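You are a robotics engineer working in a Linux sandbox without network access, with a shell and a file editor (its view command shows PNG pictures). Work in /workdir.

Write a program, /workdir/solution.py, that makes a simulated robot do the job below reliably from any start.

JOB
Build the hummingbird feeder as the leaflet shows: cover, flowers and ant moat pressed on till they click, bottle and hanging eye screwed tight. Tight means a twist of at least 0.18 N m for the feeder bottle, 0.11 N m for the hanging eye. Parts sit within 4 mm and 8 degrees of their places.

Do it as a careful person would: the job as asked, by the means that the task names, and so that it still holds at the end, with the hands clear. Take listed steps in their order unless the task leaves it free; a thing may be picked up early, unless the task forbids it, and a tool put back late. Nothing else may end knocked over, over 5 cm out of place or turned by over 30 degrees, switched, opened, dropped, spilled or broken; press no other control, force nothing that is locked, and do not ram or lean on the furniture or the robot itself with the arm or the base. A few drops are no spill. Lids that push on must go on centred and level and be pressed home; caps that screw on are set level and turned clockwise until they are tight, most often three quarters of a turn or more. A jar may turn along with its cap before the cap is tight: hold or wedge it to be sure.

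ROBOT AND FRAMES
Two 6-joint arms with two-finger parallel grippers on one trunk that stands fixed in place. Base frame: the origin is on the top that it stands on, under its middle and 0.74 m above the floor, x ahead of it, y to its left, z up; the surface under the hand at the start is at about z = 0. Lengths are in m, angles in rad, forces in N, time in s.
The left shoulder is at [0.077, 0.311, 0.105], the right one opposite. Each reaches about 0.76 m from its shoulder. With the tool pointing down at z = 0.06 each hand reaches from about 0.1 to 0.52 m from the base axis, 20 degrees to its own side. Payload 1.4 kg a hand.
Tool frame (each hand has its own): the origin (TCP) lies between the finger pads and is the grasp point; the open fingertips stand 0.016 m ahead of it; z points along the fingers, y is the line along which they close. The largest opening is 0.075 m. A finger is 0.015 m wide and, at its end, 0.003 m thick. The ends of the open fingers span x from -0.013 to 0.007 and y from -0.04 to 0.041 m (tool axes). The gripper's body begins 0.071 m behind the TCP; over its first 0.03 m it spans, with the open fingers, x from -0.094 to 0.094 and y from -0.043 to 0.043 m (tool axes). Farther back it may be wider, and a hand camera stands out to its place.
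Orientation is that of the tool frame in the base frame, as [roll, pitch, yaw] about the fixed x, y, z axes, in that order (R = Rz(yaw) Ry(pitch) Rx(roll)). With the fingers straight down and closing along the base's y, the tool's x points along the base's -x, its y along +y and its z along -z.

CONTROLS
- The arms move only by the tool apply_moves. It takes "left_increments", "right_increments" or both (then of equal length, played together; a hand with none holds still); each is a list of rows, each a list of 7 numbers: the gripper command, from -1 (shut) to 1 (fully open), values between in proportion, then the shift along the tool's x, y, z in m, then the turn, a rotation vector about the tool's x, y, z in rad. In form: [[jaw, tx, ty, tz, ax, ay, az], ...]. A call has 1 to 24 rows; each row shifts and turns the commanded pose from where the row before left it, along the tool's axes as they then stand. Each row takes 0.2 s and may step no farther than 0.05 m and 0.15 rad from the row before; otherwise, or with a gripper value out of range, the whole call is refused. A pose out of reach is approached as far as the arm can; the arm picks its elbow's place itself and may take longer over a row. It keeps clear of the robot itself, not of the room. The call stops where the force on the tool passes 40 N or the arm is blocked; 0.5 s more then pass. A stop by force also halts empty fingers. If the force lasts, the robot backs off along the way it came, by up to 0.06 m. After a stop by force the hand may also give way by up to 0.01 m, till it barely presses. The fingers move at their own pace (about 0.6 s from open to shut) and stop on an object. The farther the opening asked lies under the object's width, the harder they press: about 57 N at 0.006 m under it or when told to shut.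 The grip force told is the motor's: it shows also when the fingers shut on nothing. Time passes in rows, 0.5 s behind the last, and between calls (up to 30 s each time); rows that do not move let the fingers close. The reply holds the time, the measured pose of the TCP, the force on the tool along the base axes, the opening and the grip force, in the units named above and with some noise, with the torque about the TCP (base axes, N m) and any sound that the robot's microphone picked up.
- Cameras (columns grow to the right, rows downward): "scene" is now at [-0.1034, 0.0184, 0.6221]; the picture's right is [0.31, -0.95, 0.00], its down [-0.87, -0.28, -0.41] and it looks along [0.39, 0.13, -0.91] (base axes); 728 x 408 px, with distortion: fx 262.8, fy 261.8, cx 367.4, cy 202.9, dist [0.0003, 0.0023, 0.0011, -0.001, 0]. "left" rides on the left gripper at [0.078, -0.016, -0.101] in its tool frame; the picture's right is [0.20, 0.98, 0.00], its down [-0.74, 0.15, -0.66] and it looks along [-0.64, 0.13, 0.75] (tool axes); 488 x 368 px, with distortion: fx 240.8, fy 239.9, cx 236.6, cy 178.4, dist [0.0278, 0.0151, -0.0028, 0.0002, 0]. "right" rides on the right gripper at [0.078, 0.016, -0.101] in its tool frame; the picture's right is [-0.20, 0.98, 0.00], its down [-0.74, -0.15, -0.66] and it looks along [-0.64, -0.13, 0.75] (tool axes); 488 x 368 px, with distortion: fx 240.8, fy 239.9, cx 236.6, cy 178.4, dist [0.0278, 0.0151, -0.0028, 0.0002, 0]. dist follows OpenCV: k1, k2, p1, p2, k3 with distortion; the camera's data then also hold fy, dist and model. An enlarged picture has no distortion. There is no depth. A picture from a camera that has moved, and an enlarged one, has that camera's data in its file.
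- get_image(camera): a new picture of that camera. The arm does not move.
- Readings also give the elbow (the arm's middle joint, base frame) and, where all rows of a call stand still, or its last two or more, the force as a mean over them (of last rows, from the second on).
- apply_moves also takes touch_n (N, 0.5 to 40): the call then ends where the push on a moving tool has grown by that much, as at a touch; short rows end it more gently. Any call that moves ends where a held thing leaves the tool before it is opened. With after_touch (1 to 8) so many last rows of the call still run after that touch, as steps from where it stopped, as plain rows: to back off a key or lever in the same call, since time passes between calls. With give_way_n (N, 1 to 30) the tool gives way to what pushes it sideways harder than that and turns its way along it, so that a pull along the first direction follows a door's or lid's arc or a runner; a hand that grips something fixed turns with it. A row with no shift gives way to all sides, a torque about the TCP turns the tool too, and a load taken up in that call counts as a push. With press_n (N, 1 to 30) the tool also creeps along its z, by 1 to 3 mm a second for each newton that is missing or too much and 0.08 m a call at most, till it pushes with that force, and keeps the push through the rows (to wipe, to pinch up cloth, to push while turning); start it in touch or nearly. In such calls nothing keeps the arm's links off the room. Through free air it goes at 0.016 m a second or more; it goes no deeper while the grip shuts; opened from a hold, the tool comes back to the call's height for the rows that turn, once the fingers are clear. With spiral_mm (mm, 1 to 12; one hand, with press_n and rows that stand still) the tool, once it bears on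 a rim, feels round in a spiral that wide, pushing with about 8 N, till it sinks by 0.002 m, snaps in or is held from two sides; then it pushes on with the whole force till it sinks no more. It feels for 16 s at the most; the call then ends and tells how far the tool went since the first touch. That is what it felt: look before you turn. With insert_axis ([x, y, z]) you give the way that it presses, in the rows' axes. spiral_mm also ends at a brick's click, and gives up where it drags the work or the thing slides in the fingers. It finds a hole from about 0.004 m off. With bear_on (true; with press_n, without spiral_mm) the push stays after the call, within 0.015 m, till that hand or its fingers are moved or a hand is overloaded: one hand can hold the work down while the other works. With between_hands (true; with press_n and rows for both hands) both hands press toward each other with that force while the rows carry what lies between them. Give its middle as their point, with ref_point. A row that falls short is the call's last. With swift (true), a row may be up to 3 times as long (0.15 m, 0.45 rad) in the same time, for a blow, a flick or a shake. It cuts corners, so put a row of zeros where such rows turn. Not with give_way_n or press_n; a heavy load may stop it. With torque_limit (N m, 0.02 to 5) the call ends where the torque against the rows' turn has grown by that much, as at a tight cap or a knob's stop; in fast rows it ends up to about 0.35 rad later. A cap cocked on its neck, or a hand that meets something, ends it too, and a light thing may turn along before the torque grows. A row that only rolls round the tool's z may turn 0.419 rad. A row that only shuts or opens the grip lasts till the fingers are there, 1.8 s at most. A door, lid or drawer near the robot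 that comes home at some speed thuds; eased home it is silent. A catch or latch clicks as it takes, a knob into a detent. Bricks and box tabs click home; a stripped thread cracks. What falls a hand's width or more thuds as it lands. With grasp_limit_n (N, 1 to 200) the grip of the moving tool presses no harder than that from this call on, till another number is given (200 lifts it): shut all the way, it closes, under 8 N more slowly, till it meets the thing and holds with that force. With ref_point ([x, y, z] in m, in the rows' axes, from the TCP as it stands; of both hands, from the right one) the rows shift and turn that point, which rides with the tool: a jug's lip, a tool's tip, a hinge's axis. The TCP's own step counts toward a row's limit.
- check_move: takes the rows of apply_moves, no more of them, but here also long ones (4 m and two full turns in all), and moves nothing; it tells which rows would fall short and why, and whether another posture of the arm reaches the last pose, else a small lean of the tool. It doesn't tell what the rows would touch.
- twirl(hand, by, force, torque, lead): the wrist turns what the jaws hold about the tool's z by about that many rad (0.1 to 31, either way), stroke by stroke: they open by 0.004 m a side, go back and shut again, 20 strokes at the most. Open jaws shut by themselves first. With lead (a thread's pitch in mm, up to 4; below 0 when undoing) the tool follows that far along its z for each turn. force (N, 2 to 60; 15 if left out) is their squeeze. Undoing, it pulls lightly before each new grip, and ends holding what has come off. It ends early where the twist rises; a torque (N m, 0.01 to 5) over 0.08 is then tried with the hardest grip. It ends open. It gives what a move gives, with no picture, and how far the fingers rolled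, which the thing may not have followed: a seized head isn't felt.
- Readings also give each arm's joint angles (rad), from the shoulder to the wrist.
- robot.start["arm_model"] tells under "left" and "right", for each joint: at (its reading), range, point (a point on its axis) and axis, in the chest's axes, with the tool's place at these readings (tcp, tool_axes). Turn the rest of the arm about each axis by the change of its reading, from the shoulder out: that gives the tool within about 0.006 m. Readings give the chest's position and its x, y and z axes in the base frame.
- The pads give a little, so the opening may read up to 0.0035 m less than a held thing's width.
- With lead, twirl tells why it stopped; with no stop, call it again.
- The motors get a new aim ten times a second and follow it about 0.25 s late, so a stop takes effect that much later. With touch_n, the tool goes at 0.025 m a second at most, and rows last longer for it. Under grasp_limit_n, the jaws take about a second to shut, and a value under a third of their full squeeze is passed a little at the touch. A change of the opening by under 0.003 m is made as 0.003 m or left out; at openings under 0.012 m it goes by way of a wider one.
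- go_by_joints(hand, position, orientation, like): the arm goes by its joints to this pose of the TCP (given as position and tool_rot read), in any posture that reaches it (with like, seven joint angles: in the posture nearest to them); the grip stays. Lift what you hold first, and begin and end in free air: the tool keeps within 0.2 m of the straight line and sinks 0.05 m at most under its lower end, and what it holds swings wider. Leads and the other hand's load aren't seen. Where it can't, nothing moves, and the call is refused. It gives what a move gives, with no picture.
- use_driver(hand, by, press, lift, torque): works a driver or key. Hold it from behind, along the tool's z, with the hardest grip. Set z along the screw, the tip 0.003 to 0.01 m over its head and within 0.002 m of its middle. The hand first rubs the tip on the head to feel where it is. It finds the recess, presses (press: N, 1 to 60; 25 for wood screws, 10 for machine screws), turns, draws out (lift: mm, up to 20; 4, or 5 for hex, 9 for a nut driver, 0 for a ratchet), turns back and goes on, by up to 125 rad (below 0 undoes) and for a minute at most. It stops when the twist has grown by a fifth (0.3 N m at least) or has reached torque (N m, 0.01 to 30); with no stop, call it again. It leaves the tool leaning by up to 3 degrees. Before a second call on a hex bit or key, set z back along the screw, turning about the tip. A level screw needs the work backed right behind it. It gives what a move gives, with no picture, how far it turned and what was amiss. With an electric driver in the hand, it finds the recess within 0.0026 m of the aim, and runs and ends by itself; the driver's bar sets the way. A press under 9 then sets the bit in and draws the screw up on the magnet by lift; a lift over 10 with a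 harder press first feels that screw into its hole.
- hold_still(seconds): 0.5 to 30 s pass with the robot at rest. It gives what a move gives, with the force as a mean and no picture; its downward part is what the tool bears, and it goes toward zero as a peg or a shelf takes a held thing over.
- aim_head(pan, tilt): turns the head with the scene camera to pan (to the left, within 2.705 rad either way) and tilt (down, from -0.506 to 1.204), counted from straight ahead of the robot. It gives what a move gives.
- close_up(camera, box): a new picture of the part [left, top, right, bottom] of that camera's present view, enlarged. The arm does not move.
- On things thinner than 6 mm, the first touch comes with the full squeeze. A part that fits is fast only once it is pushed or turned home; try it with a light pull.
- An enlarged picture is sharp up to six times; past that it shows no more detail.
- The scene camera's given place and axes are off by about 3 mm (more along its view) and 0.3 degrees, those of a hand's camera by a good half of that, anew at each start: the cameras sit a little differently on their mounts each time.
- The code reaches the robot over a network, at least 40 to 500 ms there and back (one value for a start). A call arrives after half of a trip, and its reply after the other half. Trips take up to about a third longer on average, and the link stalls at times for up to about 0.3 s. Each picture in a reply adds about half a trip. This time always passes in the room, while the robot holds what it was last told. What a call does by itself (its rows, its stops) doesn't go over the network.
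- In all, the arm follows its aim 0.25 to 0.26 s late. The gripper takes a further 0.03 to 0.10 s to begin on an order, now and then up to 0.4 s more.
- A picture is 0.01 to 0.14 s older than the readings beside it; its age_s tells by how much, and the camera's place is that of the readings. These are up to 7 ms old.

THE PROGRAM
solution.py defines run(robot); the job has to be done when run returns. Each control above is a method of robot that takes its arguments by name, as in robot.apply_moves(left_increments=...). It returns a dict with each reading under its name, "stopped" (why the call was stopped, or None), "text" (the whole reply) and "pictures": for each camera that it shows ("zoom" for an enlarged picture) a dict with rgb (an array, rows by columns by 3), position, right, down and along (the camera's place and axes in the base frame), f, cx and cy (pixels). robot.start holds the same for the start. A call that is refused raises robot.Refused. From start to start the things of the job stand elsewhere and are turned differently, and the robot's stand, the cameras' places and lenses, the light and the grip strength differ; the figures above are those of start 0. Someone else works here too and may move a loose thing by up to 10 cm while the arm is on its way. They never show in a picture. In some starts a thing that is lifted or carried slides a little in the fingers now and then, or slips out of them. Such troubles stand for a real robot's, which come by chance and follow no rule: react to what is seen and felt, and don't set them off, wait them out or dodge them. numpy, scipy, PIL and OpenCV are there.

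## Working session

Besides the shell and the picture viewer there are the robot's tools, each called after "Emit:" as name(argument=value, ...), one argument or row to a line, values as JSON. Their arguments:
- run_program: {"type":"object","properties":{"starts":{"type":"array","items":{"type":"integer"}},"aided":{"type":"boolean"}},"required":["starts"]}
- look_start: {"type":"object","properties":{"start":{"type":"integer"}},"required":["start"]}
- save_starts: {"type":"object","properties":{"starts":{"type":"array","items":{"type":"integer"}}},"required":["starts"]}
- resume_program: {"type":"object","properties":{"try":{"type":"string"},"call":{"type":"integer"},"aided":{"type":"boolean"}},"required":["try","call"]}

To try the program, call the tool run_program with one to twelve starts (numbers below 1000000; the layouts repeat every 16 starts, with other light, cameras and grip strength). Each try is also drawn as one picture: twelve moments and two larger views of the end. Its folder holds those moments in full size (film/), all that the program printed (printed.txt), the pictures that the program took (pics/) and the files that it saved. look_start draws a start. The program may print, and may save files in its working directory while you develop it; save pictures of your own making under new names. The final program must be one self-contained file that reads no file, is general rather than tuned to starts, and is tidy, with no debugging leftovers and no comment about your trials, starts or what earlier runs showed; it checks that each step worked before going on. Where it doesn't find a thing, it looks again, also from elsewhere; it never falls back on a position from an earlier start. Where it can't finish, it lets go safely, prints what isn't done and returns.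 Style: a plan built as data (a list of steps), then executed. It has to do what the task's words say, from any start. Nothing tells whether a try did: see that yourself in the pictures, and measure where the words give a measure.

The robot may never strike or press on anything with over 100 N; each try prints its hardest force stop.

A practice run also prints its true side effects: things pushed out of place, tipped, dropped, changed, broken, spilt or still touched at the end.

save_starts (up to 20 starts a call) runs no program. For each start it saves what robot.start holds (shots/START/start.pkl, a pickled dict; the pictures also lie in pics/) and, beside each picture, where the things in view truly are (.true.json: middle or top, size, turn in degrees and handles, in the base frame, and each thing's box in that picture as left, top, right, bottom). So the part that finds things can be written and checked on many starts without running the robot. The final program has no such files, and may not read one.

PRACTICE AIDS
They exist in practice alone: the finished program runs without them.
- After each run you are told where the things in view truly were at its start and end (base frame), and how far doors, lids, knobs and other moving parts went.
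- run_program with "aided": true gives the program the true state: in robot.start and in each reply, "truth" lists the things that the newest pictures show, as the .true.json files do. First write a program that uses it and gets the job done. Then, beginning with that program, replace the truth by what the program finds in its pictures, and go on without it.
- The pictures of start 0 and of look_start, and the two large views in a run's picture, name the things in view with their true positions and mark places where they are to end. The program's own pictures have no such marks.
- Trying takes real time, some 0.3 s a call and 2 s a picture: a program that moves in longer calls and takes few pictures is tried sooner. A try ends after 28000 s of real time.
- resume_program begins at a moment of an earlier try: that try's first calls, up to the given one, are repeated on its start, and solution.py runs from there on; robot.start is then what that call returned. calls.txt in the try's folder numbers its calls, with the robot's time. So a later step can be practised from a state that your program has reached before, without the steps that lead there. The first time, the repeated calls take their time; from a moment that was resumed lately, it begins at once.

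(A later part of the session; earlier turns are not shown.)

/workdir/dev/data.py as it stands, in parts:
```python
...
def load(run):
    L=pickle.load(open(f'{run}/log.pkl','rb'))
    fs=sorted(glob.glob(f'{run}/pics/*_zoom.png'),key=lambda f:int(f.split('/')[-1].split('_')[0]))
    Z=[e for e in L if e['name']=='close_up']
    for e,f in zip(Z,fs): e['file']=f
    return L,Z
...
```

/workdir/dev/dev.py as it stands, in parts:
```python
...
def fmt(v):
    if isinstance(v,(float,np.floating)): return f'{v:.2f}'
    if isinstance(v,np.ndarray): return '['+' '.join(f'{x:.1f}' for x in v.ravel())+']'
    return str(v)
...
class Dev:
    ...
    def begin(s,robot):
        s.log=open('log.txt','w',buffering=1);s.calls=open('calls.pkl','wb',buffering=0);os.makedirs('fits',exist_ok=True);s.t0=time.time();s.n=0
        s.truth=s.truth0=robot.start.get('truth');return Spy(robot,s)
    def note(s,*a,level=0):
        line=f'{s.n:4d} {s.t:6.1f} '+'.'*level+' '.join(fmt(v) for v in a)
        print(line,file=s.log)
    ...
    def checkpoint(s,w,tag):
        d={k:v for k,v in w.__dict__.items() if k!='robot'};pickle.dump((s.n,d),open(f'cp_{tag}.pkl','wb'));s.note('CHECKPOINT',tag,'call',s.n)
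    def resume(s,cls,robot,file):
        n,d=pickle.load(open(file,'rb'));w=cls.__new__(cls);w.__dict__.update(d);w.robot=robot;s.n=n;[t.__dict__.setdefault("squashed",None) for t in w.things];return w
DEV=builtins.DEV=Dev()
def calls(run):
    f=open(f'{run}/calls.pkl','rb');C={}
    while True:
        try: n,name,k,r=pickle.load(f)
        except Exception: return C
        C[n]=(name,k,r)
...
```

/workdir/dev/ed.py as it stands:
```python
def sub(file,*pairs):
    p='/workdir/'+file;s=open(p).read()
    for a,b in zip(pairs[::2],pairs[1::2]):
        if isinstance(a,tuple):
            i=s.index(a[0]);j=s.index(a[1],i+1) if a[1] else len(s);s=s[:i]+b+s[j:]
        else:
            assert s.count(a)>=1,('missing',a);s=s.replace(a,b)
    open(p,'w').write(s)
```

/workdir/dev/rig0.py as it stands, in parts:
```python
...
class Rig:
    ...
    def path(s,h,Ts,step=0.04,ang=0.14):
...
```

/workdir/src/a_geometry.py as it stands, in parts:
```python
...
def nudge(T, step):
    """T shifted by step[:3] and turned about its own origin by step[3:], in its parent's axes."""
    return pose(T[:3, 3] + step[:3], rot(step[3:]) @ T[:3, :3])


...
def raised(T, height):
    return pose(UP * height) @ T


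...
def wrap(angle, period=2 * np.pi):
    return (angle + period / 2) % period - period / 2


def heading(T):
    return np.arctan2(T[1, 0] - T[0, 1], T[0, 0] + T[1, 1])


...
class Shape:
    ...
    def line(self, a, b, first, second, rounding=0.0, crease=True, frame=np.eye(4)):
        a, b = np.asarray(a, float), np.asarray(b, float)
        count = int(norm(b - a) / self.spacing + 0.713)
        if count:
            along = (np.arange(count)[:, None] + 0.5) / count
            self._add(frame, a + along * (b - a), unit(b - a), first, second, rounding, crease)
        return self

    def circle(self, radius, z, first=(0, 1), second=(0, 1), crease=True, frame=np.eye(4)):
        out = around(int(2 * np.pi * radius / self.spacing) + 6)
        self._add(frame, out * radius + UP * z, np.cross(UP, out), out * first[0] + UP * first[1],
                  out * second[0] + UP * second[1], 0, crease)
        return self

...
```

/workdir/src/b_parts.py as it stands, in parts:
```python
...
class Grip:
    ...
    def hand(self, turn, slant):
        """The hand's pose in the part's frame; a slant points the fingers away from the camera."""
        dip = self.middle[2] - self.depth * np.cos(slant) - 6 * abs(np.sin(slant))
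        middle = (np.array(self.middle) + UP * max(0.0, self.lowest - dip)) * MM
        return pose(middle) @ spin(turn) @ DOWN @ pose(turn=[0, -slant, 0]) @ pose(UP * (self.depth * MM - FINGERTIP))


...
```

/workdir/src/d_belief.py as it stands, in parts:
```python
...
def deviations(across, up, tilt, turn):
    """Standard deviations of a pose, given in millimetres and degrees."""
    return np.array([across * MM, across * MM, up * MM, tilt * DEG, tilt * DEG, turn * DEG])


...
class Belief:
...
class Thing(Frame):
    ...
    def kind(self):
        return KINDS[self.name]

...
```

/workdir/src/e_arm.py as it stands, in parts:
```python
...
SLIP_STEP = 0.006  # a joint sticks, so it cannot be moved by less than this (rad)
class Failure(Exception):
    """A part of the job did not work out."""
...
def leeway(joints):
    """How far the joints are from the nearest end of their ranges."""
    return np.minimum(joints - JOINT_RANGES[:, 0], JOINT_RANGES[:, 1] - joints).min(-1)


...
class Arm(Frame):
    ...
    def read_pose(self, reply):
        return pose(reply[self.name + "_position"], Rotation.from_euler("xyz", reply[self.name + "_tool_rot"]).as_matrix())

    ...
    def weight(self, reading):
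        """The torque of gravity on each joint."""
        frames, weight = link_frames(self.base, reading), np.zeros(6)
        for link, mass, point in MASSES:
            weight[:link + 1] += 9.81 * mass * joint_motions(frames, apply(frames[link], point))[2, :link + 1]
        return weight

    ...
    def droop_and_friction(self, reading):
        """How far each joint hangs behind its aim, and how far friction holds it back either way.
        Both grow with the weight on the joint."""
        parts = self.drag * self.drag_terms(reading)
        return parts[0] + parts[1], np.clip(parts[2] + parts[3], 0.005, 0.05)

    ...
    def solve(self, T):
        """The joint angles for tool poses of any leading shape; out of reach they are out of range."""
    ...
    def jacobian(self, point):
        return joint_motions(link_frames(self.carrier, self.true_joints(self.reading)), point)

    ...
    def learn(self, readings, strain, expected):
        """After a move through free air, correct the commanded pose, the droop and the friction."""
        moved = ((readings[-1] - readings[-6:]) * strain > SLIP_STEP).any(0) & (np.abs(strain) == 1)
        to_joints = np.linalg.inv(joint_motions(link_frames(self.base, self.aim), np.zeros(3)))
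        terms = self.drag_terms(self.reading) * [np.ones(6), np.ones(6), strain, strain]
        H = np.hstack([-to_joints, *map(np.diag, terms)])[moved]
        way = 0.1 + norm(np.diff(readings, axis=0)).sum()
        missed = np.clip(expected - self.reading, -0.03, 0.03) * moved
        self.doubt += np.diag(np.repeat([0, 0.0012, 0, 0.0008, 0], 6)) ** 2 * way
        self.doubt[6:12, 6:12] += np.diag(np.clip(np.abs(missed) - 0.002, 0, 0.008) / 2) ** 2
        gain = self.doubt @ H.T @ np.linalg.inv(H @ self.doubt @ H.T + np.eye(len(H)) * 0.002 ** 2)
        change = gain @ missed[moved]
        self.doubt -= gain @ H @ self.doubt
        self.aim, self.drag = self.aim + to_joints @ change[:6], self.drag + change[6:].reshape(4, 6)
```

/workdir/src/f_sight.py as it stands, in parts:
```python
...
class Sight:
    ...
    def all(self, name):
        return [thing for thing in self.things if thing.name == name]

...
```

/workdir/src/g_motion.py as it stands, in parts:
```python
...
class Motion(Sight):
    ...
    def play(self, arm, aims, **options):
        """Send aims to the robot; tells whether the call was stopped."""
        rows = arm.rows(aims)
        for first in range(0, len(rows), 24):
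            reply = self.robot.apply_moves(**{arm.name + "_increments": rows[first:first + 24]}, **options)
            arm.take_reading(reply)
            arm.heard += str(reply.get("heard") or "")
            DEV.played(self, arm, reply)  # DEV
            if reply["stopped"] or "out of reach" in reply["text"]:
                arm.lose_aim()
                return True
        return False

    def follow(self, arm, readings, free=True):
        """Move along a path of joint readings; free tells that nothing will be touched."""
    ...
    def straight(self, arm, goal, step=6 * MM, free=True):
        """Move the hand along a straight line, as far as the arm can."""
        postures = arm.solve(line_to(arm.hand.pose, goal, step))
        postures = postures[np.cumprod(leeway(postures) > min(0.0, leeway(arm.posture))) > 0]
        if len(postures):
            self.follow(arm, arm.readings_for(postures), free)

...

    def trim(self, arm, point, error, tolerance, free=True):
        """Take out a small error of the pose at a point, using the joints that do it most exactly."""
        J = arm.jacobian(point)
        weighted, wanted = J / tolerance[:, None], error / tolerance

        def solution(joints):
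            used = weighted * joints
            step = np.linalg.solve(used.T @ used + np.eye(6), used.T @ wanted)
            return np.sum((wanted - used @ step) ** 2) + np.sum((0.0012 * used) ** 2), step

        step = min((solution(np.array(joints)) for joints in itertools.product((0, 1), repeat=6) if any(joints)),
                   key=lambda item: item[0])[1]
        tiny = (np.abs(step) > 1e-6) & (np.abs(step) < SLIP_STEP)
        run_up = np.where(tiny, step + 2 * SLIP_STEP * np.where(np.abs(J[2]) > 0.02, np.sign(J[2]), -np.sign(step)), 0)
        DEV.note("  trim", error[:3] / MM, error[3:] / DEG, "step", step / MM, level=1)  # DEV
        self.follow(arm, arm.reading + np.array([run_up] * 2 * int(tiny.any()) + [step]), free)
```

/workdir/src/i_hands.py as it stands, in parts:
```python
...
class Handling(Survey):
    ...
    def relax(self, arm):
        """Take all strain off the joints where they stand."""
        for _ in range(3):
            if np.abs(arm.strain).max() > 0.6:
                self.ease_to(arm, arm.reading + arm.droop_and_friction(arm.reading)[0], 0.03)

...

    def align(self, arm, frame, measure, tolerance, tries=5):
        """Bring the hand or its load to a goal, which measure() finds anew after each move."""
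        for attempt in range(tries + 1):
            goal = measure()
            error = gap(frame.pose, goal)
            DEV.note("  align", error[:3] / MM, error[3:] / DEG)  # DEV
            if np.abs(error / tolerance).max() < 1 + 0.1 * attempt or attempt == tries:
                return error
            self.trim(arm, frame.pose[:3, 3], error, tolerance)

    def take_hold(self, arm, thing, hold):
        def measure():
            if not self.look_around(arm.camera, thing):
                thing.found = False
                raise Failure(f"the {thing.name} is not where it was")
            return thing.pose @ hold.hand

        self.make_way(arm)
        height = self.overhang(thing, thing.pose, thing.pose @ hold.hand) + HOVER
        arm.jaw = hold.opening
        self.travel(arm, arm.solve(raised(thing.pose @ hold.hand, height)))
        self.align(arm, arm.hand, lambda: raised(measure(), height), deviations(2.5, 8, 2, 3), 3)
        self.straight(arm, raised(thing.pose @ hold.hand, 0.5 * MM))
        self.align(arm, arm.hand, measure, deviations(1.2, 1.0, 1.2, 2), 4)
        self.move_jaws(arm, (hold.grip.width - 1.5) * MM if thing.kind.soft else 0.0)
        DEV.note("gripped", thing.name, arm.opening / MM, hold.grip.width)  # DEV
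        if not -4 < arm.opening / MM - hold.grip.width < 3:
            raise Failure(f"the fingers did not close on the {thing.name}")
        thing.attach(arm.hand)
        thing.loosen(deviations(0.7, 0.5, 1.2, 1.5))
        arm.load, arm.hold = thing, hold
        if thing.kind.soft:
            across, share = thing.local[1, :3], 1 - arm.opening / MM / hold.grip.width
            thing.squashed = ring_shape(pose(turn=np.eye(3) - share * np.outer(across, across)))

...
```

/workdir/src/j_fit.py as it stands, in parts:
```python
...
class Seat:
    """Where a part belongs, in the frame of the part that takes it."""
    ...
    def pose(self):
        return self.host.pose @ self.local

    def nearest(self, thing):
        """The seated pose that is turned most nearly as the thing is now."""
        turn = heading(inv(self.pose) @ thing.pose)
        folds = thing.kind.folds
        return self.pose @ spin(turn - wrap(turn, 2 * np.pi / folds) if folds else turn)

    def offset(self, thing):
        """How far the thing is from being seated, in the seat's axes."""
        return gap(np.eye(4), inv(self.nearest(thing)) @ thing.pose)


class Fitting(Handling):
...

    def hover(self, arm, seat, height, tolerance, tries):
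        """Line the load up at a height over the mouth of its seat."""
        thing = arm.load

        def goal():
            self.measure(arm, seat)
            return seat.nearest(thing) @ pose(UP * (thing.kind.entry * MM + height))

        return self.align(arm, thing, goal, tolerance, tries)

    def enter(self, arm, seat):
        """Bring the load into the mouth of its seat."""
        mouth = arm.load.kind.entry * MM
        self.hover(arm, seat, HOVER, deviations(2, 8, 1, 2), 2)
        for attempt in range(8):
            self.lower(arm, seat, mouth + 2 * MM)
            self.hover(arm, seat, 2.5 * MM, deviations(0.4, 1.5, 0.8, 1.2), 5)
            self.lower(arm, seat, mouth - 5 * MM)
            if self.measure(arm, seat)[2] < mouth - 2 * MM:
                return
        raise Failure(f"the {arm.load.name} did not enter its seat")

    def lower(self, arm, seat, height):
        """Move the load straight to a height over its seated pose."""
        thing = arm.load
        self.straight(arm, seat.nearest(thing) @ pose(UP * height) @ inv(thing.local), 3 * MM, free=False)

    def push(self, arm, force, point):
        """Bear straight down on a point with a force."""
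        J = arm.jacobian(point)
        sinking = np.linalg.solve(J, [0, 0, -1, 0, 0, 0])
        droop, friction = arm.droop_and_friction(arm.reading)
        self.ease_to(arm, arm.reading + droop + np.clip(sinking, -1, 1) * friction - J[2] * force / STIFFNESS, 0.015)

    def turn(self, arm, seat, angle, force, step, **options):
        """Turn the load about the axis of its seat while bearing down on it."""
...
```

```bash
cd /workdir && awk '$1>=526' runs/018_start0/log.txt | grep 'follow\|trim'  | cut -c1-5,14-200 | sed 's/follow left//; s/trim.*step/STEP/'
```

```text
 526 .   [-1.9 5.9 -3.8 2.3 1.6 -3.5] s [1.0 1.0 1.0 1.0 1.0 1.0] cB [2.7 -3.2 -0.6 -2.9 1.0 2.5 10.3 19.9 18.0 14.2 9.7 15.4]
 528 .   [-0.1 -4.0 5.0 -4.4 0.5 -4.1] s [1.0 1.0 1.0 -1.0 1.0 -1.0] cB [1.8 0.1 -2.4 -1.6 1.0 0.7 9.9 21.3 17.0 14.6 9.7 14.4]
 531 .   [-0.4 -1.2 -1.5 0.2 -0.1 2.2] s [0.2 -1.0 -1.0 1.0 0.6 -1.0] cB [1.8 -1.6 0.2 -4.0 1.2 -1.0 9.9 20.7 17.8 15.8 9.9 15.6]
 534 .   [5.3 4.9 -9.2 8.8 0.1 3.4] s [-1.0 1.0 1.0 -1.0 -1.0 -1.0] cB [1.8 -1.0 0.3 -4.1 1.2 -1.0 9.9 17.6 18.0 15.9 9.9 15.6]
 537 .   [-4.5 -2.9 5.8 -3.4 -2.7 -0.1] s [1.0 1.0 1.0 -1.0 -1.0 1.0] cB [4.6 1.7 -6.3 1.9 1.3 0.7 8.3 18.5 17.1 14.9 9.8 14.9]
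 539   STEP [0.0 0.0 0.0 3.6 2.5 0.0]
 540 .   [2.7 -0.0 0.8 -8.4 0.5 1.8] s [0.1 0.4 0.6 1.0 -1.0 0.6] cB [4.6 1.7 -6.3 1.9 1.3 0.7 8.3 18.5 17.0 14.8 9.8 14.9]
 542   STEP [0.0 1.4 0.0 -8.6 -3.5 0.0]
 543 .   [-1.6 -4.8 -0.9 -2.6 0.4 -1.7] s [0.4 1.0 0.4 -1.0 -1.0 0.5] cB [4.6 1.7 -6.3 -3.6 1.4 0.7 8.3 18.6 17.0 13.3 9.8 14.9]
 545   STEP [0.0 -6.4 0.0 -3.4 3.3 0.0]
 546 .   [0.3 -0.8 2.4 -2.5 -0.9 -0.3] s [0.0 -1.0 0.2 -1.0 -1.0 0.2] cB [4.6 -0.7 -6.3 -4.7 1.4 0.6 8.3 18.1 17.1 13.9 9.7 14.9]
 549 .   [-1.2 4.9 8.3 -7.0 -3.2 -0.6] s [-0.6 -1.0 1.0 -1.0 -1.0 -0.5] cB [4.6 -1.0 -6.3 -5.5 1.3 0.6 8.3 18.2 17.1 14.4 9.8 14.9]
 554 .   [0.2 -1.0 7.1 3.3 -0.3 1.2] s [-0.3 -1.0 -1.0 1.0 -0.3 0.0] cB [4.6 -1.0 -6.2 -5.6 1.3 0.6 8.3 18.2 17.3 14.4 9.8 14.9]
 558 .   [-5.5 0.2 2.5 0.6 -3.9 -1.0] s [1.0 1.0 -1.0 1.0 -1.0 1.0] cB [4.6 -2.4 -1.9 -4.8 1.2 0.7 8.3 24.4 15.6 15.3 9.8 14.9]
 560 .   [-2.3 -2.5 2.6 -0.2 0.3 2.5] s [-1.0 1.0 1.0 -1.0 0.9 1.0] cB [1.6 -2.4 -1.0 -4.5 -0.4 0.2 6.8 24.7 15.1 15.5 10.4 14.5]
 561   STEP [-6.7 0.0 0.0 6.2 -4.6 -16.6]
 562 .   [-0.4 0.7 -6.2 -0.5 1.1 -3.4] s [-1.0 0.5 0.6 1.0 -1.0 -1.0] cB [1.6 -3.2 0.3 -4.8 -0.4 1.1 6.8 24.2 15.9 15.5 10.4 15.0]
 563   STEP [0.0 -4.9 0.0 -6.3 0.0 -7.3]
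 564 .   [-1.3 4.1 0.6 4.9 -1.6 -0.8] s [-0.6 1.0 -0.0 -1.0 -0.5 -1.0] cB [1.4 -3.2 0.4 -5.1 -0.0 -0.2 6.9 24.1 16.0 15.4 10.3 16.0]
 565   STEP [0.0 0.0 6.4 0.0 0.0 -6.0]
 566 .   [-0.8 -0.6 -4.9 -1.7 -0.7 -2.2] s [-0.6 0.6 1.0 -0.4 -0.5 -1.0] cB [1.4 -1.8 0.2 -2.7 -0.1 -0.5 6.9 24.5 15.9 14.7 10.3 16.2]
 567   STEP [0.0 0.0 -6.8 0.0 0.0 0.0]
 568 .   [0.5 1.0 1.5 0.6 0.6 -0.8] s [-0.4 0.3 -1.0 -0.4 -0.4 -0.6] cB [1.4 -1.8 -1.9 -2.7 -0.1 -0.9 6.9 24.6 15.2 14.7 10.3 16.5]
 571 .   [3.1 -6.9 -2.6 2.9 1.2 0.0] s [-1.0 -1.0 -1.0 1.0 -0.3 -0.9] cB [1.4 -1.8 -1.3 -2.8 -0.1 -0.9 6.9 24.6 14.9 14.7 10.3 16.5]
 575 .   [-0.6 -3.3 1.0 -1.4 -1.0 0.7] s [-1.0 1.0 1.0 1.0 -1.0 -1.0] cB [1.4 -0.6 -1.3 -2.9 0.0 -0.9 6.9 18.4 14.9 14.7 10.3 16.5]
 580 .   [0.3 -6.8 6.5 -2.6 -0.3 0.0] s [-0.4 -1.0 1.0 -1.0 1.0 -0.8] cB [1.2 -2.1 -1.1 -3.3 -0.5 -0.6 7.1 17.7 15.2 14.5 10.5 16.3]
 582   STEP [0.0 -4.8 4.6 0.0 0.0 0.0]
 583 .   [-1.0 -0.9 4.9 1.0 0.1 -0.1] s [-0.2 1.0 1.0 -0.6 0.6 -0.5] cB [1.2 -2.1 -1.1 -3.3 -0.5 -0.6 7.1 17.7 15.2 14.5 10.5 16.3]
 585   STEP [0.0 -2.7 6.5 0.0 0.0 0.0]
 586 .   [0.1 -0.3 3.7 -0.4 -0.0 0.2] s [-0.3 1.0 1.0 -0.3 0.4 -0.3] cB [1.1 -2.4 1.0 -3.2 -0.4 -0.7 7.1 17.6 15.7 14.5 10.5 16.3]
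 588   STEP [0.0 0.0 3.0 0.0 0.0 0.0]
 589 .   [1.9 0.1 -11.1 -0.1 0.9 -0.9] s [-0.1 0.6 1.0 -0.2 0.2 -0.2] cB [1.1 -2.5 2.4 -3.1 -0.4 -0.7 7.1 17.5 15.9 14.4 10.5 16.3]
 591   STEP [0.0 0.0 -11.5 0.0 0.0 5.1]
 592 .   [-0.5 -0.1 3.0 -0.1 0.4 -2.2] s [0.2 0.4 -1.0 -0.1 0.2 1.0] cB [1.1 -2.5 -6.5 -3.2 -0.4 -0.7 7.1 17.5 15.8 14.5 10.5 16.3]
 594   STEP [0.0 0.0 3.2 0.0 0.0 -6.5]
 595 .   [-0.3 0.7 8.4 0.9 0.0 -2.9] s [0.0 0.2 1.0 -0.1 0.2 -1.0] cB [1.1 -2.5 -5.1 -3.1 -0.4 -1.5 7.1 17.5 15.0 14.5 10.5 15.7]
 598 .   [-2.4 -0.4 5.2 -2.9 -0.5 -1.5] s [0.1 -1.0 1.0 -1.0 1.0 -0.7] cB [1.2 -2.4 0.9 -3.1 -0.4 -2.3 7.1 17.5 15.6 14.5 10.5 16.3]
```

```bash
cd /workdir && cp solution.py tmp/sol_ring.py && cat > solution.py <<'E'
import sys;sys.path.insert(0,'/workdir/dev')
from dev import *
from j_fit import *
def run(robot):
    w=DEV.resume(Fitting,DEV.begin(robot),'/workdir/runs/018_start0/cp_overbottle.pkl')
    arm=w.arms[0];w.straight(arm,raised(arm.hand.pose,0.01));w.relax(arm)
    base=arm.aim.copy();print(fmt(np.array(arm.droop_and_friction(arm.reading))/MM))
    for j in (0,1,2,3,4):
        e=np.eye(6)[j];q0=arm.reading[j];out=[]
        for a in [*range(8,44,3),*range(10,-38,-3)]:
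            w.play(arm,[base+e*a*MM]);out.append(f'{a}:{(arm.reading[j]-q0)/MM:.1f}')
        print('ramp',j+1,' '.join(out));out=[]
        base[j]+=arm.reading[j]-q0
        for s in (1,-1):
            for a in range(10,70,3):
                q0=arm.reading[j];w.play(arm,[base+e*a*MM*s,base]);d=arm.reading[j]-q0;base[j]+=d
                if abs(d)>0.3*MM:out.append(f'{a*s}:{d/MM:.1f}')
                if abs(d)>8*MM:break
        print('pulse',j+1,' '.join(out))
E
```

```text
(no output)
```

Emit:
resume_program(
  try="018_start0",
  call=579,
)

```text
start 0: the program ran to its end; ended at 1042 s after 269 calls; force stops 0; side effects: bf bottle is still touched; picture: runs/019_start0/film.png
truly, at the start (base frame, m): float valve middle [0.293, 0.004, 0.009], turned -90.0 degrees; perch middle [0.4, -0.011, 0.005], turned 173.0 degrees; perch middle [0.342, -0.076, 0.005], turned 175.0 degrees; perch middle [0.416, -0.151, 0.005], turned -162.0 degrees; perch middle [0.321, -0.217, 0.005], turned 159.0 degrees; sealing ring middle [0.371, 0.363, 0.023], turned -96.0 degrees; feeder cover middle [0.187, -0.142, 0.014], turned -113.0 degrees; flower port middle [0.312, 0.512, 0.016], turned -96.0 degrees; flower port middle [0.306, 0.457, 0.016], turned -96.0 degrees; flower port middle [0.3, 0.403, 0.016], turned -96.0 degrees; flower port middle [0.294, 0.348, 0.016], turned -96.0 degrees; feeder bottle middle [0.384, 0.477, 0.059], turned -96.0 degrees; ant moat middle [0.287, -0.311, 0.017], turned -99.0 degrees; hanging eye middle [0.378, 0.422, 0.026], turned -96.0 degrees; parts board middle [0.349, 0.433, 0.011], turned -96.0 degrees; feeder dish middle [0.288, 0.15, 0.02], turned -90.0 degrees
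truly, at the end (base frame, m): float valve middle [0.288, 0.15, 0.019], turned -61.0 degrees; perch middle [0.366, 0.15, 0.023], turned 0.0 degrees; perch middle [0.209, 0.15, 0.023], turned -180.0 degrees; perch middle [0.287, 0.071, 0.023], turned -90.0 degrees; perch middle [0.288, 0.229, 0.023], turned 90.0 degrees; sealing ring middle [0.288, 0.149, 0.04], turned -2.0 degrees; feeder cover middle [0.287, 0.15, 0.042], turned -90.0 degrees; flower port middle [0.317, 0.18, 0.04], turned 120.0 degrees; flower port middle [0.258, 0.12, 0.04], turned -179.0 degrees; flower port middle [0.258, 0.18, 0.04], turned -60.0 degrees; flower port middle [0.317, 0.12, 0.041], turned -120.0 degrees; feeder bottle middle [0.299, 0.135, 0.141], turned 168.0 degrees; ant moat middle [0.287, -0.311, 0.017], turned -99.0 degrees; hanging eye middle [0.378, 0.422, 0.026], turned -96.0 degrees; feeder dish middle [0.287, 0.15, 0.02], turned -90.0 degrees; leaflet middle [0.565, 0.195, 0.133], turned -89.0 degrees
[1.1 -2.2 -0.5 -3.6 -0.4 -0.7 7.1 17.9 14.6 14.2 10.5 16.3]
ramp 1 8:5.8 11:7.6 14:7.9 17:9.2 20:12.8 23:12.8 26:17.1 29:22.1 32:26.0 35:30.4 38:29.6 41:29.6 10:19.5 7:17.2 4:10.7 1:10.1 -2:6.6 -5:5.5 -8:0.7 -11:0.7 -14:-3.9 -17:-5.7 -20:-7.9 -23:-12.3 -26:-14.7 -29:-19.5 -32:-19.5 -35:-24.0
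pulse 1 10:3.6 13:2.3 16:2.5 19:6.4 22:4.4 25:3.7 28:4.6 31:3.9 34:7.3 37:11.8 -10:1.6 -13:1.2 -16:0.3 -22:-1.3 -25:-0.8 -28:-2.6 -31:-3.1 -34:-4.4 -37:-3.2 -40:-5.0 -43:-7.4 -46:-6.8 -49:-7.0 -52:-4.8 -55:-8.4
ramp 2 8:0.3 11:0.3 14:5.8 17:6.1 20:12.4 23:12.2 26:16.3 29:16.3 32:21.6 35:21.9 38:35.5 41:35.5 10:33.6 7:34.0 4:33.8 1:27.2 -2:26.3 -5:27.3 -8:20.5 -11:19.4 -14:12.5 -17:12.3 -20:11.3 -23:5.5 -26:5.2 -29:3.4 -32:-4.6 -35:-6.6
pulse 2 10:1.6 13:-0.8 16:0.7 19:5.0 22:2.7 25:7.5 28:6.6 31:4.5 34:11.2 -43:-2.1 -52:-1.8 -58:-2.0 -61:-13.3
ramp 3 8:-0.4 11:-0.9 14:-1.7 17:-0.6 20:-0.1 23:0.4 26:2.3 29:5.4 32:9.3 35:9.9 38:15.9 41:18.4 10:17.6 7:16.6 4:13.4 1:9.5 -2:0.2 -5:0.0 -8:-0.1 -11:-4.9 -14:-5.8 -17:-9.0 -20:-13.5 -23:-14.1 -26:-18.7 -29:-20.2 -32:-25.3 -35:-26.6
pulse 3 10:0.6 13:-0.3 19:0.9 22:-0.9 25:0.4 28:-0.6 31:0.4 34:0.5 43:-0.7 46:1.9 49:6.5 52:1.1 55:2.4 58:1.2 61:9.8 -10:-0.5 -13:0.4 -16:-1.7 -19:-3.5 -25:-5.4 -28:-2.5 -31:-2.4 -34:-7.5 -37:-1.2 -40:-14.1
ramp 4 8:1.7 11:2.1 14:4.6 17:5.0 20:12.4 23:13.6 26:12.8 29:19.7 32:19.7 35:25.4 38:27.5 41:27.9 10:25.9 7:25.9 4:25.4 1:25.4 -2:14.7 -5:10.8 -8:10.8 -11:10.4 -14:9.7 -17:9.7 -20:1.3 -23:2.5 -26:-7.2 -29:-11.4 -32:-11.4 -35:-11.8
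pulse 4 16:-0.4 19:1.1 22:2.2 25:4.7 28:6.6 31:8.9 -10:-1.1 -13:0.8 -16:-0.8 -19:0.4 -22:-0.4 -25:0.8 -28:-1.2 -31:0.8 -34:-0.4 -37:-1.0 -40:-6.9 -43:-3.9 -46:-6.4 -49:-3.4 -52:-6.9 -55:-8.8
ramp 5 8:2.4 11:2.5 14:4.7 17:4.6 20:4.6 23:4.4 26:10.3 29:9.8 32:16.5 35:16.0 38:21.2 41:20.7 10:18.5 7:17.3 4:14.4 1:14.6 -2:4.0 -5:3.4 -8:3.4 -11:3.7 -14:-6.9 -17:-9.3 -20:-9.4 -23:-17.4 -26:-19.1 -29:-19.6 -32:-19.1 -35:-27.9
pulse 5 10:2.3 28:2.2 31:5.0 34:4.7 37:4.7 40:7.6 43:7.7 46:9.0 -10:-0.4 -19:-1.4 -22:-4.7 -25:-4.3 -28:-2.3 -31:-4.1 -34:-9.5
```

```bash
cd /workdir && cat > dev/lag.py <<'E'
import sys;sys.path.insert(0,'/workdir/dev')
from dev import *
from j_fit import *
def chain(parts):
    C={}
    for run,upto in parts:
        C.update({k:v for k,v in calls('/workdir/runs/'+run).items() if k<=upto})
    return C
def lags(C,start,h='left'):
    s=pickle.load(open(f'/workdir/shots/{start}/start.pkl','rb'));arm=Arm(Belief(),h,s);T=arm.read_pose(s);q=arm.reading;out=[]
    for n in sorted(C):
        name,k,r=C[n]
        if name!='apply_moves' or h+'_increments' not in k:continue
        A=[]
        for row in k[h+'_increments']:T=T@pose(row[1:4],row[4:]);A.append(arm.solve(T))
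        q2=arm.solve(arm.read_pose(r));out.append(dict(n=n,A=np.array(A),q0=q,q=q2,r=r,w=arm.weight(q2)));q=q2
    return arm,out
def plot(series,file,W=1300,H=230):
    ims=[]
    for title,pts in series:
        im=np.full((H,W,3),255,np.uint8);P=np.array([p[:2] for p in pts]);lo,hi=P.min(0),P.max(0)
        for x,y,c in pts:cv2.circle(im,(int(10+(x-lo[0])/(hi[0]-lo[0])*(W-20)),int(H-10-(y-lo[1])/(hi[1]-lo[1])*(H-20))),2,[(0,0,255),(255,0,0),(0,160,0),(0,0,0)][c],-1)
        y0=int(H-10+lo[1]/(hi[1]-lo[1])*(H-20));cv2.line(im,(0,y0),(W,y0),(160,160,160));cv2.putText(im,f'{title} x {lo[0]:.2f}..{hi[0]:.2f} y {lo[1]:.2f}..{hi[1]:.2f}',(5,14),0,.45,(0,0,0));im[-1]=0;ims.append(im)
    cv2.imwrite(file,np.vstack(ims))
E
cat > tmp/a.py <<'E'
import sys;sys.path.insert(0,'/workdir/dev')
from lag import *
arm,L=lags(chain([('013_start0',301),('015_start0',511),('018_start0',579),('019_start0',9999)]),0)
S=[]
for j in (1,2,3):
    pts=[]
    for d in L:
        A=d['A'][:,j];m=d['q'][j]-d['q0'][j];F=np.abs(d['r']['left_ft_force'])
        if d['n']>579:
            if len(A)!=1 or abs(m)<0.003:continue
            s=np.sign(m);a=A[-1]
        else:
            if len(A)<4 or abs(A[-1]-A[-2])<0.0052 or abs(A[-2]-A[-3])>1e-6 or F[2]>3:continue
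            s=np.sign(A[-2]-A[-1]);a=A[-2]
        pts.append((d['n'],d['q'][j],(a-d['q'][j])*1000,int(s>0)))
    S+=[(f'J{j+1} vs call',[(p[0],p[2],p[3]) for p in pts]),(f'J{j+1} vs angle',[p[1:] for p in pts])]
plot(S,'tmp/a.png',H=170)
E
OMP_NUM_THREADS=1 python3 tmp/a.py
```

```text
(no output)
```

View /workdir/tmp/a.png

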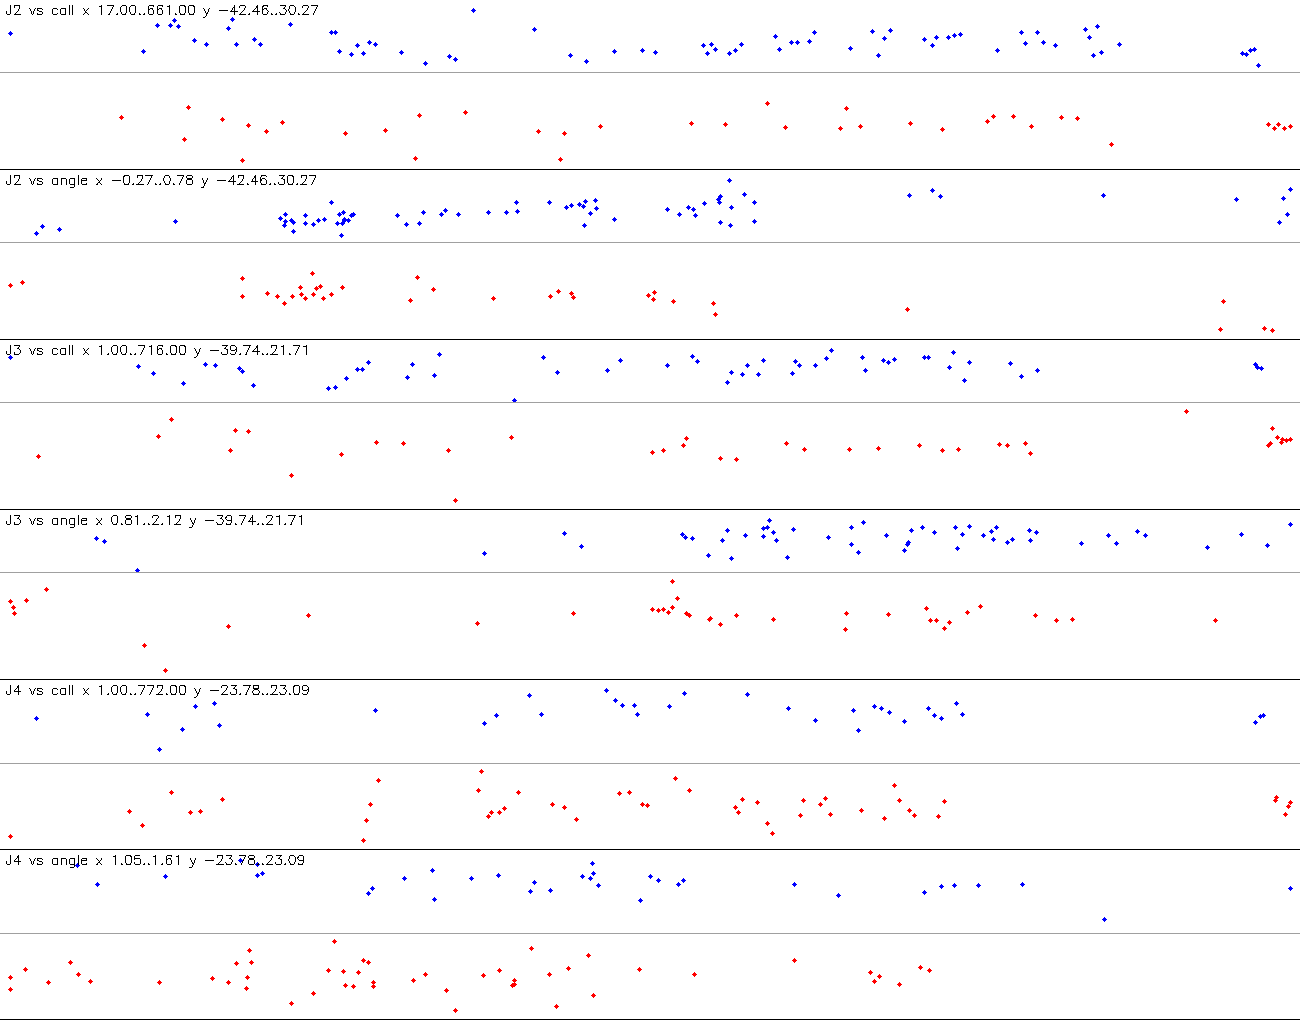

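```bash
cd /workdir && cat > tmp/e.py <<'E'
import sys;sys.path.insert(0,'/workdir/dev')
from ed import sub
sub('src/e_arm.py','''        self.doubt[6:12, 6:12] += np.diag(np.clip(np.abs(missed) - 0.002, 0, 0.008) / 2) ** 2
''','','np.eye(len(H)) * 0.002 ** 2','np.eye(len(H)) * 0.0035 ** 2','[0, 0.0012, 0, 0.0008, 0]','[0, 0.0006, 0, 0.0004, 0]')
sub('src/g_motion.py',('    def trim(',None),'''    def trim(self, arm, frame, goal, weights):
        """Work the hand or its load to a goal close by, going by the readings, until the weighted
        error is below one. It uses as few joints as will do, and frees them with short pulses."""
        boost = np.zeros((6, 3))
        for _ in range(10):
            weighted, wanted = weights @ arm.jacobian(frame.pose[:3, 3]), weights @ gap(frame.pose, goal)
            if np.abs(wanted).max() < 0.8:
                break

            def solution(joints):
                used = weighted * joints
                step = np.linalg.solve(used.T @ used + np.eye(6), used.T @ wanted)
                return np.sum((wanted - used @ step) ** 2) + np.sum((0.001 * used) ** 2), step

            choices = [np.array(joints) for joints in itertools.product((0, 1), repeat=6) if any(joints)]
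            step = min(map(solution, choices), key=lambda item: item[0])[1]
            before, way = arm.reading, np.sign(np.round(step, 5)).astype(int)
            if np.abs(step[:5]).max() > 2 * SLIP_STEP:
                self.follow(arm, np.array([before + step]))
            else:
                droop, friction = arm.droop_and_friction(before)
                pulse = way * (1.1 * friction + boost[range(6), way]) + 1.4 * step
                self.play(arm, [before + droop + pulse, before + droop + step])
                boost[range(6), way] += np.where((arm.reading - before) * way < 0.0012, 0.004, -0.002)
            DEV.note("  trim", wanted, "step", step / MM, "got", (arm.reading - before) / MM, level=1)  # DEV
''')
sub('src/i_hands.py',('    def align(','    def take_hold'),'''    def align(self, arm, frame, measure, weights, tries):
        """Bring the hand or its load to a goal, which measure() finds anew after each move."""
        for attempt in range(tries + 1):
            goal = measure()
            error = gap(frame.pose, goal)
            DEV.note("  align", error[:3] / MM, error[3:] / DEG, weights @ error)  # DEV
            if np.abs(weights @ error).max() < 1.1 + 0.15 * attempt or attempt == tries:
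                return error
            self.trim(arm, frame, goal, weights)

''','deviations(2.5, 8, 2, 3), 3','np.diag(1 / deviations(3, 8, 2.5, 3)), 3','deviations(1.2, 1.0, 1.2, 2), 4','np.diag(1 / deviations(1.2, 1.0, 1.2, 2)), 3')
sub('src/j_fit.py',('    def hover(','    def lower('),'''    def hover(self, arm, seat, height, tolerance, tries):
        """Line the load up at a height from which the shoulder alone swings it into the seat's mouth."""
        thing = arm.load
        swing = arm.jacobian(thing.pose[:3, 3])[:, 1]
        swing /= swing[2]

        def goal():
            self.measure(arm, seat)
            return nudge(seat.nearest(thing) @ pose(UP * thing.kind.entry * MM), swing * height)

        self.align(arm, thing, goal, (np.eye(6) - np.outer(swing - np.eye(6)[2], np.eye(6)[2])) / tolerance[:, None], tries)

    def dip(self, arm, seat, depth):
        """Swing the load down by the shoulder alone, to a depth below the seat's mouth."""
        thing = arm.load
        drop = seat.offset(thing)[2] - thing.kind.entry * MM + depth
        step = -np.eye(6)[1] * drop / arm.jacobian(thing.pose[:3, 3])[2, 1]
        self.follow(arm, arm.reading + np.outer([0.5, 1], step), free=False)

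    def enter(self, arm, seat):
        """Bring the load into the mouth of its seat."""
        mouth = arm.load.kind.entry * MM
        self.measure(arm, seat)
        for attempt in range(8):
            self.lower(arm, seat, mouth + 3.5 * MM)
            self.hover(arm, seat, 3.2 * MM, deviations(0.45, 2, 0.9, 1.3), 3)
            self.dip(arm, seat, 4.5 * MM)
            if self.measure(arm, seat)[2] < mouth - 2 * MM:
                return
        raise Failure(f"the {arm.load.name} did not enter its seat")

''')
E
python3 tmp/e.py;  cat > solution.py <<'E'
import sys;sys.path.insert(0,'/workdir/dev')
from dev import *
from j_fit import *
Z=lambda z,x=0:pose([x*MM,0,z*MM])
def run(robot):
    w=DEV.resume(Fitting,DEV.begin(robot),'/workdir/runs/018_start0/cp_overbottle.pkl')
    arm=w.arms[0];t=arm.load;cover=w.all('cover')[0];seat=Seat(cover,Z(14.7));T0=t.pose
    for k in range(14):
        g=nudge(T0,w.random.normal(0,1,6)*deviations(1.2,0,0,0));n=DEV.n;w.trim(arm,t,g,np.diag(1/deviations(.4,2,.9,1.3)));print(DEV.n-n,fmt(gap(t.pose,g)[:3]/MM),end=' ')
    w.enter(arm,seat);w.lower(arm,seat,7*MM);w.push(arm,6,t.pose[:3,3]);w.measure(arm,seat);DEV.checkpoint(w,'inbottle')
    print(arm.reading)
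    h0=heading(t.pose)
    for k in range(30):
        if leeway(arm.reading)<0.15:break
        w.turn(arm,seat,-0.1,6,0.05);DEV.note('turned',wrap(heading(t.pose)-h0),arm.moment[2]*100,arm.force,seat.offset(t)[:3]/MM)
    w.measure(arm,seat);DEV.checkpoint(w,'s1')
E
```

```text
(no output)
```

Emit:
resume_program(
  try="018_start0",
  call=579,
)

```text
start 0: the program ran to its end; ended at 957 s after 155 calls; force stops 0; side effects: bf bottle is still touched; picture: runs/020_start0/film.png
truly, at the start (base frame, m): float valve middle [0.293, 0.004, 0.009], turned -90.0 degrees; perch middle [0.4, -0.011, 0.005], turned 173.0 degrees; perch middle [0.342, -0.076, 0.005], turned 175.0 degrees; perch middle [0.416, -0.151, 0.005], turned -162.0 degrees; perch middle [0.321, -0.217, 0.005], turned 159.0 degrees; sealing ring middle [0.371, 0.363, 0.023], turned -96.0 degrees; feeder cover middle [0.187, -0.142, 0.014], turned -113.0 degrees; flower port middle [0.312, 0.512, 0.016], turned -96.0 degrees; flower port middle [0.306, 0.457, 0.016], turned -96.0 degrees; flower port middle [0.3, 0.403, 0.016], turned -96.0 degrees; flower port middle [0.294, 0.348, 0.016], turned -96.0 degrees; feeder bottle middle [0.384, 0.477, 0.059], turned -96.0 degrees; ant moat middle [0.287, -0.311, 0.017], turned -99.0 degrees; hanging eye middle [0.378, 0.422, 0.026], turned -96.0 degrees; parts board middle [0.349, 0.433, 0.011], turned -96.0 degrees; feeder dish middle [0.288, 0.15, 0.02], turned -90.0 degrees
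truly, at the end (base frame, m): float valve middle [0.288, 0.151, 0.019], turned -61.0 degrees; perch middle [0.367, 0.15, 0.023], turned 0.0 degrees; perch middle [0.209, 0.15, 0.023], turned 180.0 degrees; perch middle [0.288, 0.072, 0.023], turned -90.0 degrees; perch middle [0.288, 0.229, 0.023], turned 90.0 degrees; sealing ring middle [0.289, 0.15, 0.04], turned -2.0 degrees; feeder cover middle [0.288, 0.15, 0.042], turned -90.0 degrees; flower port middle [0.318, 0.18, 0.04], turned 120.0 degrees; flower port middle [0.259, 0.121, 0.04], turned -179.0 degrees; flower port middle [0.259, 0.18, 0.04], turned -60.0 degrees; flower port middle [0.318, 0.121, 0.041], turned -120.0 degrees; feeder bottle middle [0.288, 0.15, 0.105], turned 54.0 degrees; ant moat middle [0.287, -0.311, 0.017], turned -99.0 degrees; hanging eye middle [0.378, 0.422, 0.026], turned -96.0 degrees; feeder dish middle [0.288, 0.15, 0.02], turned -90.0 degrees; leaflet middle [0.565, 0.195, 0.133], turned -89.0 degrees
8 [0.1 0.2 -0.1] 10 [1.0 -0.7 0.5] 10 [-0.2 0.2 -0.7] 6 [0.1 0.1 0.2] 4 [-0.3 -0.3 0.2] 10 [0.1 0.3 0.3] 8 [-0.2 0.1 0.6] 6 [0.3 0.3 0.4] 10 [-0.1 -0.2 0.5] 2 [0.3 -0.2 -0.1] 10 [1.0 0.0 1.0] 10 [0.8 0.2 -0.5] 10 [0.0 0.2 0.0] 8 [0.1 0.3 -0.2] [-0.58249913 -0.05557509  1.62815035  1.31315355  0.04276212 -0.05708141]
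```

```bash
cd /workdir && cat runs/020_start0/log.txt | grep 'offset\|turned\|CHECK\|!!'  | cut -c1-200;  grep trim runs/020_start0/log.txt | head -30 | sed 's/.*step//'
```

```text
 693  912.7   offset [-0.2 2.3 27.1] [-0.1 0.5 0.0]
 696  915.6   offset [1.0 1.2 17.4] [0.0 -0.1 -0.0]
 703  922.0   offset [0.5 0.4 16.0] [0.5 -0.4 0.0]
 706  924.6   offset [0.1 0.1 8.4] [-0.5 0.4 -0.0]
 710  928.3   offset [-0.1 0.0 8.1] [0.1 -0.0 0.0]
 710  928.3 CHECKPOINT inbottle call 710
 711  930.3 turned -0.08 10.00 [-0.6 0.5 4.3] [0.5 0.4 8.3]
 712  931.5 turned -0.17 10.00 [-1.0 0.1 2.7] [0.3 0.5 8.2]
 713  932.8 turned -0.26 3.00 [-1.4 0.1 2.3] [0.7 0.4 7.9]
 714  934.0 turned -0.35 9.00 [-1.9 0.9 3.0] [0.7 0.4 7.9]
 715  935.2 turned -0.44 9.00 [-2.3 0.4 3.3] [0.5 0.4 8.0]
 716  936.4 turned -0.53 11.00 [-2.4 0.9 4.6] [0.4 0.5 8.0]
 717  937.7 turned -0.62 8.00 [-1.7 0.9 4.4] [0.5 0.5 7.9]
 718  938.9 turned -0.71 11.00 [-2.5 -0.7 3.7] [0.6 0.6 7.8]
 719  940.1 turned -0.80 7.00 [-2.1 0.9 3.3] [1.2 0.9 7.8]
 720  941.4 turned -0.89 9.00 [-2.9 1.4 2.4] [0.9 0.8 7.7]
 721  942.6 turned -0.98 12.00 [-2.3 1.3 2.4] [1.2 1.0 7.6]
 722  943.8 turned -1.07 8.00 [-2.9 0.2 2.4] [1.4 1.0 7.7]
 723  945.1 turned -1.16 7.00 [-4.8 0.5 2.1] [1.2 0.9 7.4]
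 724  946.3 turned -1.26 10.00 [-3.6 1.5 2.5] [1.1 0.6 7.3]
 725  947.5 turned -1.35 11.00 [-3.5 2.1 2.1] [1.2 0.7 7.3]
 726  948.8 turned -1.45 9.00 [-4.2 0.6 2.1] [1.4 1.2 7.2]
 727  950.0 turned -1.54 13.00 [-3.5 0.7 2.5] [1.2 0.6 7.3]
 728  951.2 turned -1.64 7.00 [-3.8 0.3 2.4] [1.5 0.8 7.2]
 729  952.6 turned -1.74 10.00 [-4.3 0.1 2.6] [2.0 1.3 7.0]
 730  953.9 turned -1.84 11.00 [-3.6 0.9 2.8] [2.5 2.0 7.1]
 731  955.1 turned -1.93 5.00 [-3.5 2.3 2.8] [2.6 2.1 7.1]
 732  956.3 turned -2.02 12.00 [-2.3 0.6 2.5] [2.6 1.8 7.0]
 734  956.3   offset [0.3 0.6 7.1] [0.3 -0.2 0.0]
 734  956.3 CHECKPOINT s1 call 734
 [0.0 -2.8 2.7 0.0 0.0 10.5] got [0.5 -0.0 -0.0 0.3 0.4 5.3]
 [3.8 -3.5 1.5 0.0 0.0 0.0] got [0.5 -0.8 2.6 0.2 -1.3 -1.5]
 [5.2 -2.4 -1.6 0.0 0.0 0.0] got [4.7 0.3 -1.4 1.1 1.2 0.7]
 [0.0 -1.4 -1.6 0.0 0.0 -2.0] got [-3.6 -0.6 1.3 -0.7 -1.4 -1.6]
 [4.2 0.0 -2.1 0.0 0.0 0.0] got [3.0 0.6 -1.0 0.4 0.2 1.0]
 [0.0 -1.4 -1.6 0.0 0.0 0.0] got [-2.2 -1.6 0.9 -1.3 -0.1 -0.1]
 [2.7 -3.7 0.0 0.0 0.0 0.0] got [0.9 -0.2 -0.5 0.7 1.0 -0.1]
 [0.0 0.0 -1.4 0.0 -2.9 0.0] got [-0.4 -0.6 -0.5 -0.9 -1.4 -1.3]
 [0.0 1.9 -1.5 0.0 4.7 0.0] got [1.2 0.8 0.0 0.1 2.4 1.2]
 [-4.6 1.4 -1.8 0.0 0.0 -4.0] got [-1.6 -0.7 0.7 -1.0 0.0 0.4]
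 [-3.5 -2.8 0.0 0.0 0.0 -6.4] got [-1.3 -0.0 0.0 -0.1 -0.3 -1.3]
 [0.0 -3.4 0.0 0.0 0.0 -13.2] got [-2.3 -0.4 -0.8 0.9 -1.8 -7.1]
 [0.0 1.9 -1.8 0.0 0.0 10.5] got [0.2 4.6 -4.8 0.3 0.8 3.1]
 [0.0 -2.4 2.8 0.0 0.0 4.8] got [-0.2 -1.2 0.8 -0.6 -0.1 -0.2]
 [0.0 -1.6 2.7 0.0 0.0 6.6] got [-0.1 0.3 -0.4 0.2 -0.0 3.8]
 [0.0 -1.7 2.7 0.0 0.0 2.5] got [0.3 -0.2 0.2 0.0 0.1 0.3]
 [0.0 -1.5 2.5 0.0 0.0 0.0] got [1.9 -4.9 12.6 -0.8 1.3 -0.2]
 [0.0 3.4 -9.3 0.0 0.0 -7.7] got [-0.4 0.8 -4.8 -0.1 -1.1 -3.3]
 [0.0 7.3 -8.9 0.0 0.0 6.6] got [0.7 7.3 -4.8 1.6 0.6 1.6]
 [0.0 0.0 -5.9 0.0 0.0 2.6] got [0.0 0.0 0.0 0.0 0.0 0.0]
 [0.0 0.0 -5.8 0.0 0.0 4.7] got [1.3 -0.1 -0.3 0.7 0.3 5.1]
 [0.0 1.9 -6.5 0.0 0.0 -9.4] got [0.4 1.0 -2.8 -0.3 -0.7 -2.5]
 [0.0 0.0 -3.1 0.0 0.0 -9.8] got [-1.0 0.1 -0.4 0.2 0.3 -2.9]
 [0.0 0.0 -3.0 0.0 0.0 3.7] got [-1.0 -0.9 -4.6 -1.4 -0.1 1.1]
 [0.0 0.0 3.4 0.0 0.0 7.6] got [0.7 -0.0 -0.1 0.5 -0.3 6.5]
 [0.0 0.0 3.0 0.0 0.0 -9.1] got [-0.8 0.0 -0.0 -0.1 -0.5 -1.7]
 [0.0 0.0 3.0 0.0 0.0 -1.8] got [0.2 0.4 8.6 -0.1 1.5 0.1]
 [0.0 0.0 -5.9 0.0 0.0 0.0] got [-0.0 -0.1 -7.8 0.9 -0.4 0.0]
 [8.3 0.0 3.2 0.0 0.0 0.0] got [5.2 -0.6 1.7 -1.1 -1.0 0.2]
 [4.5 -1.5 3.0 0.0 0.0 0.0] got [0.6 -0.5 2.1 -0.5 1.5 1.6]
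```

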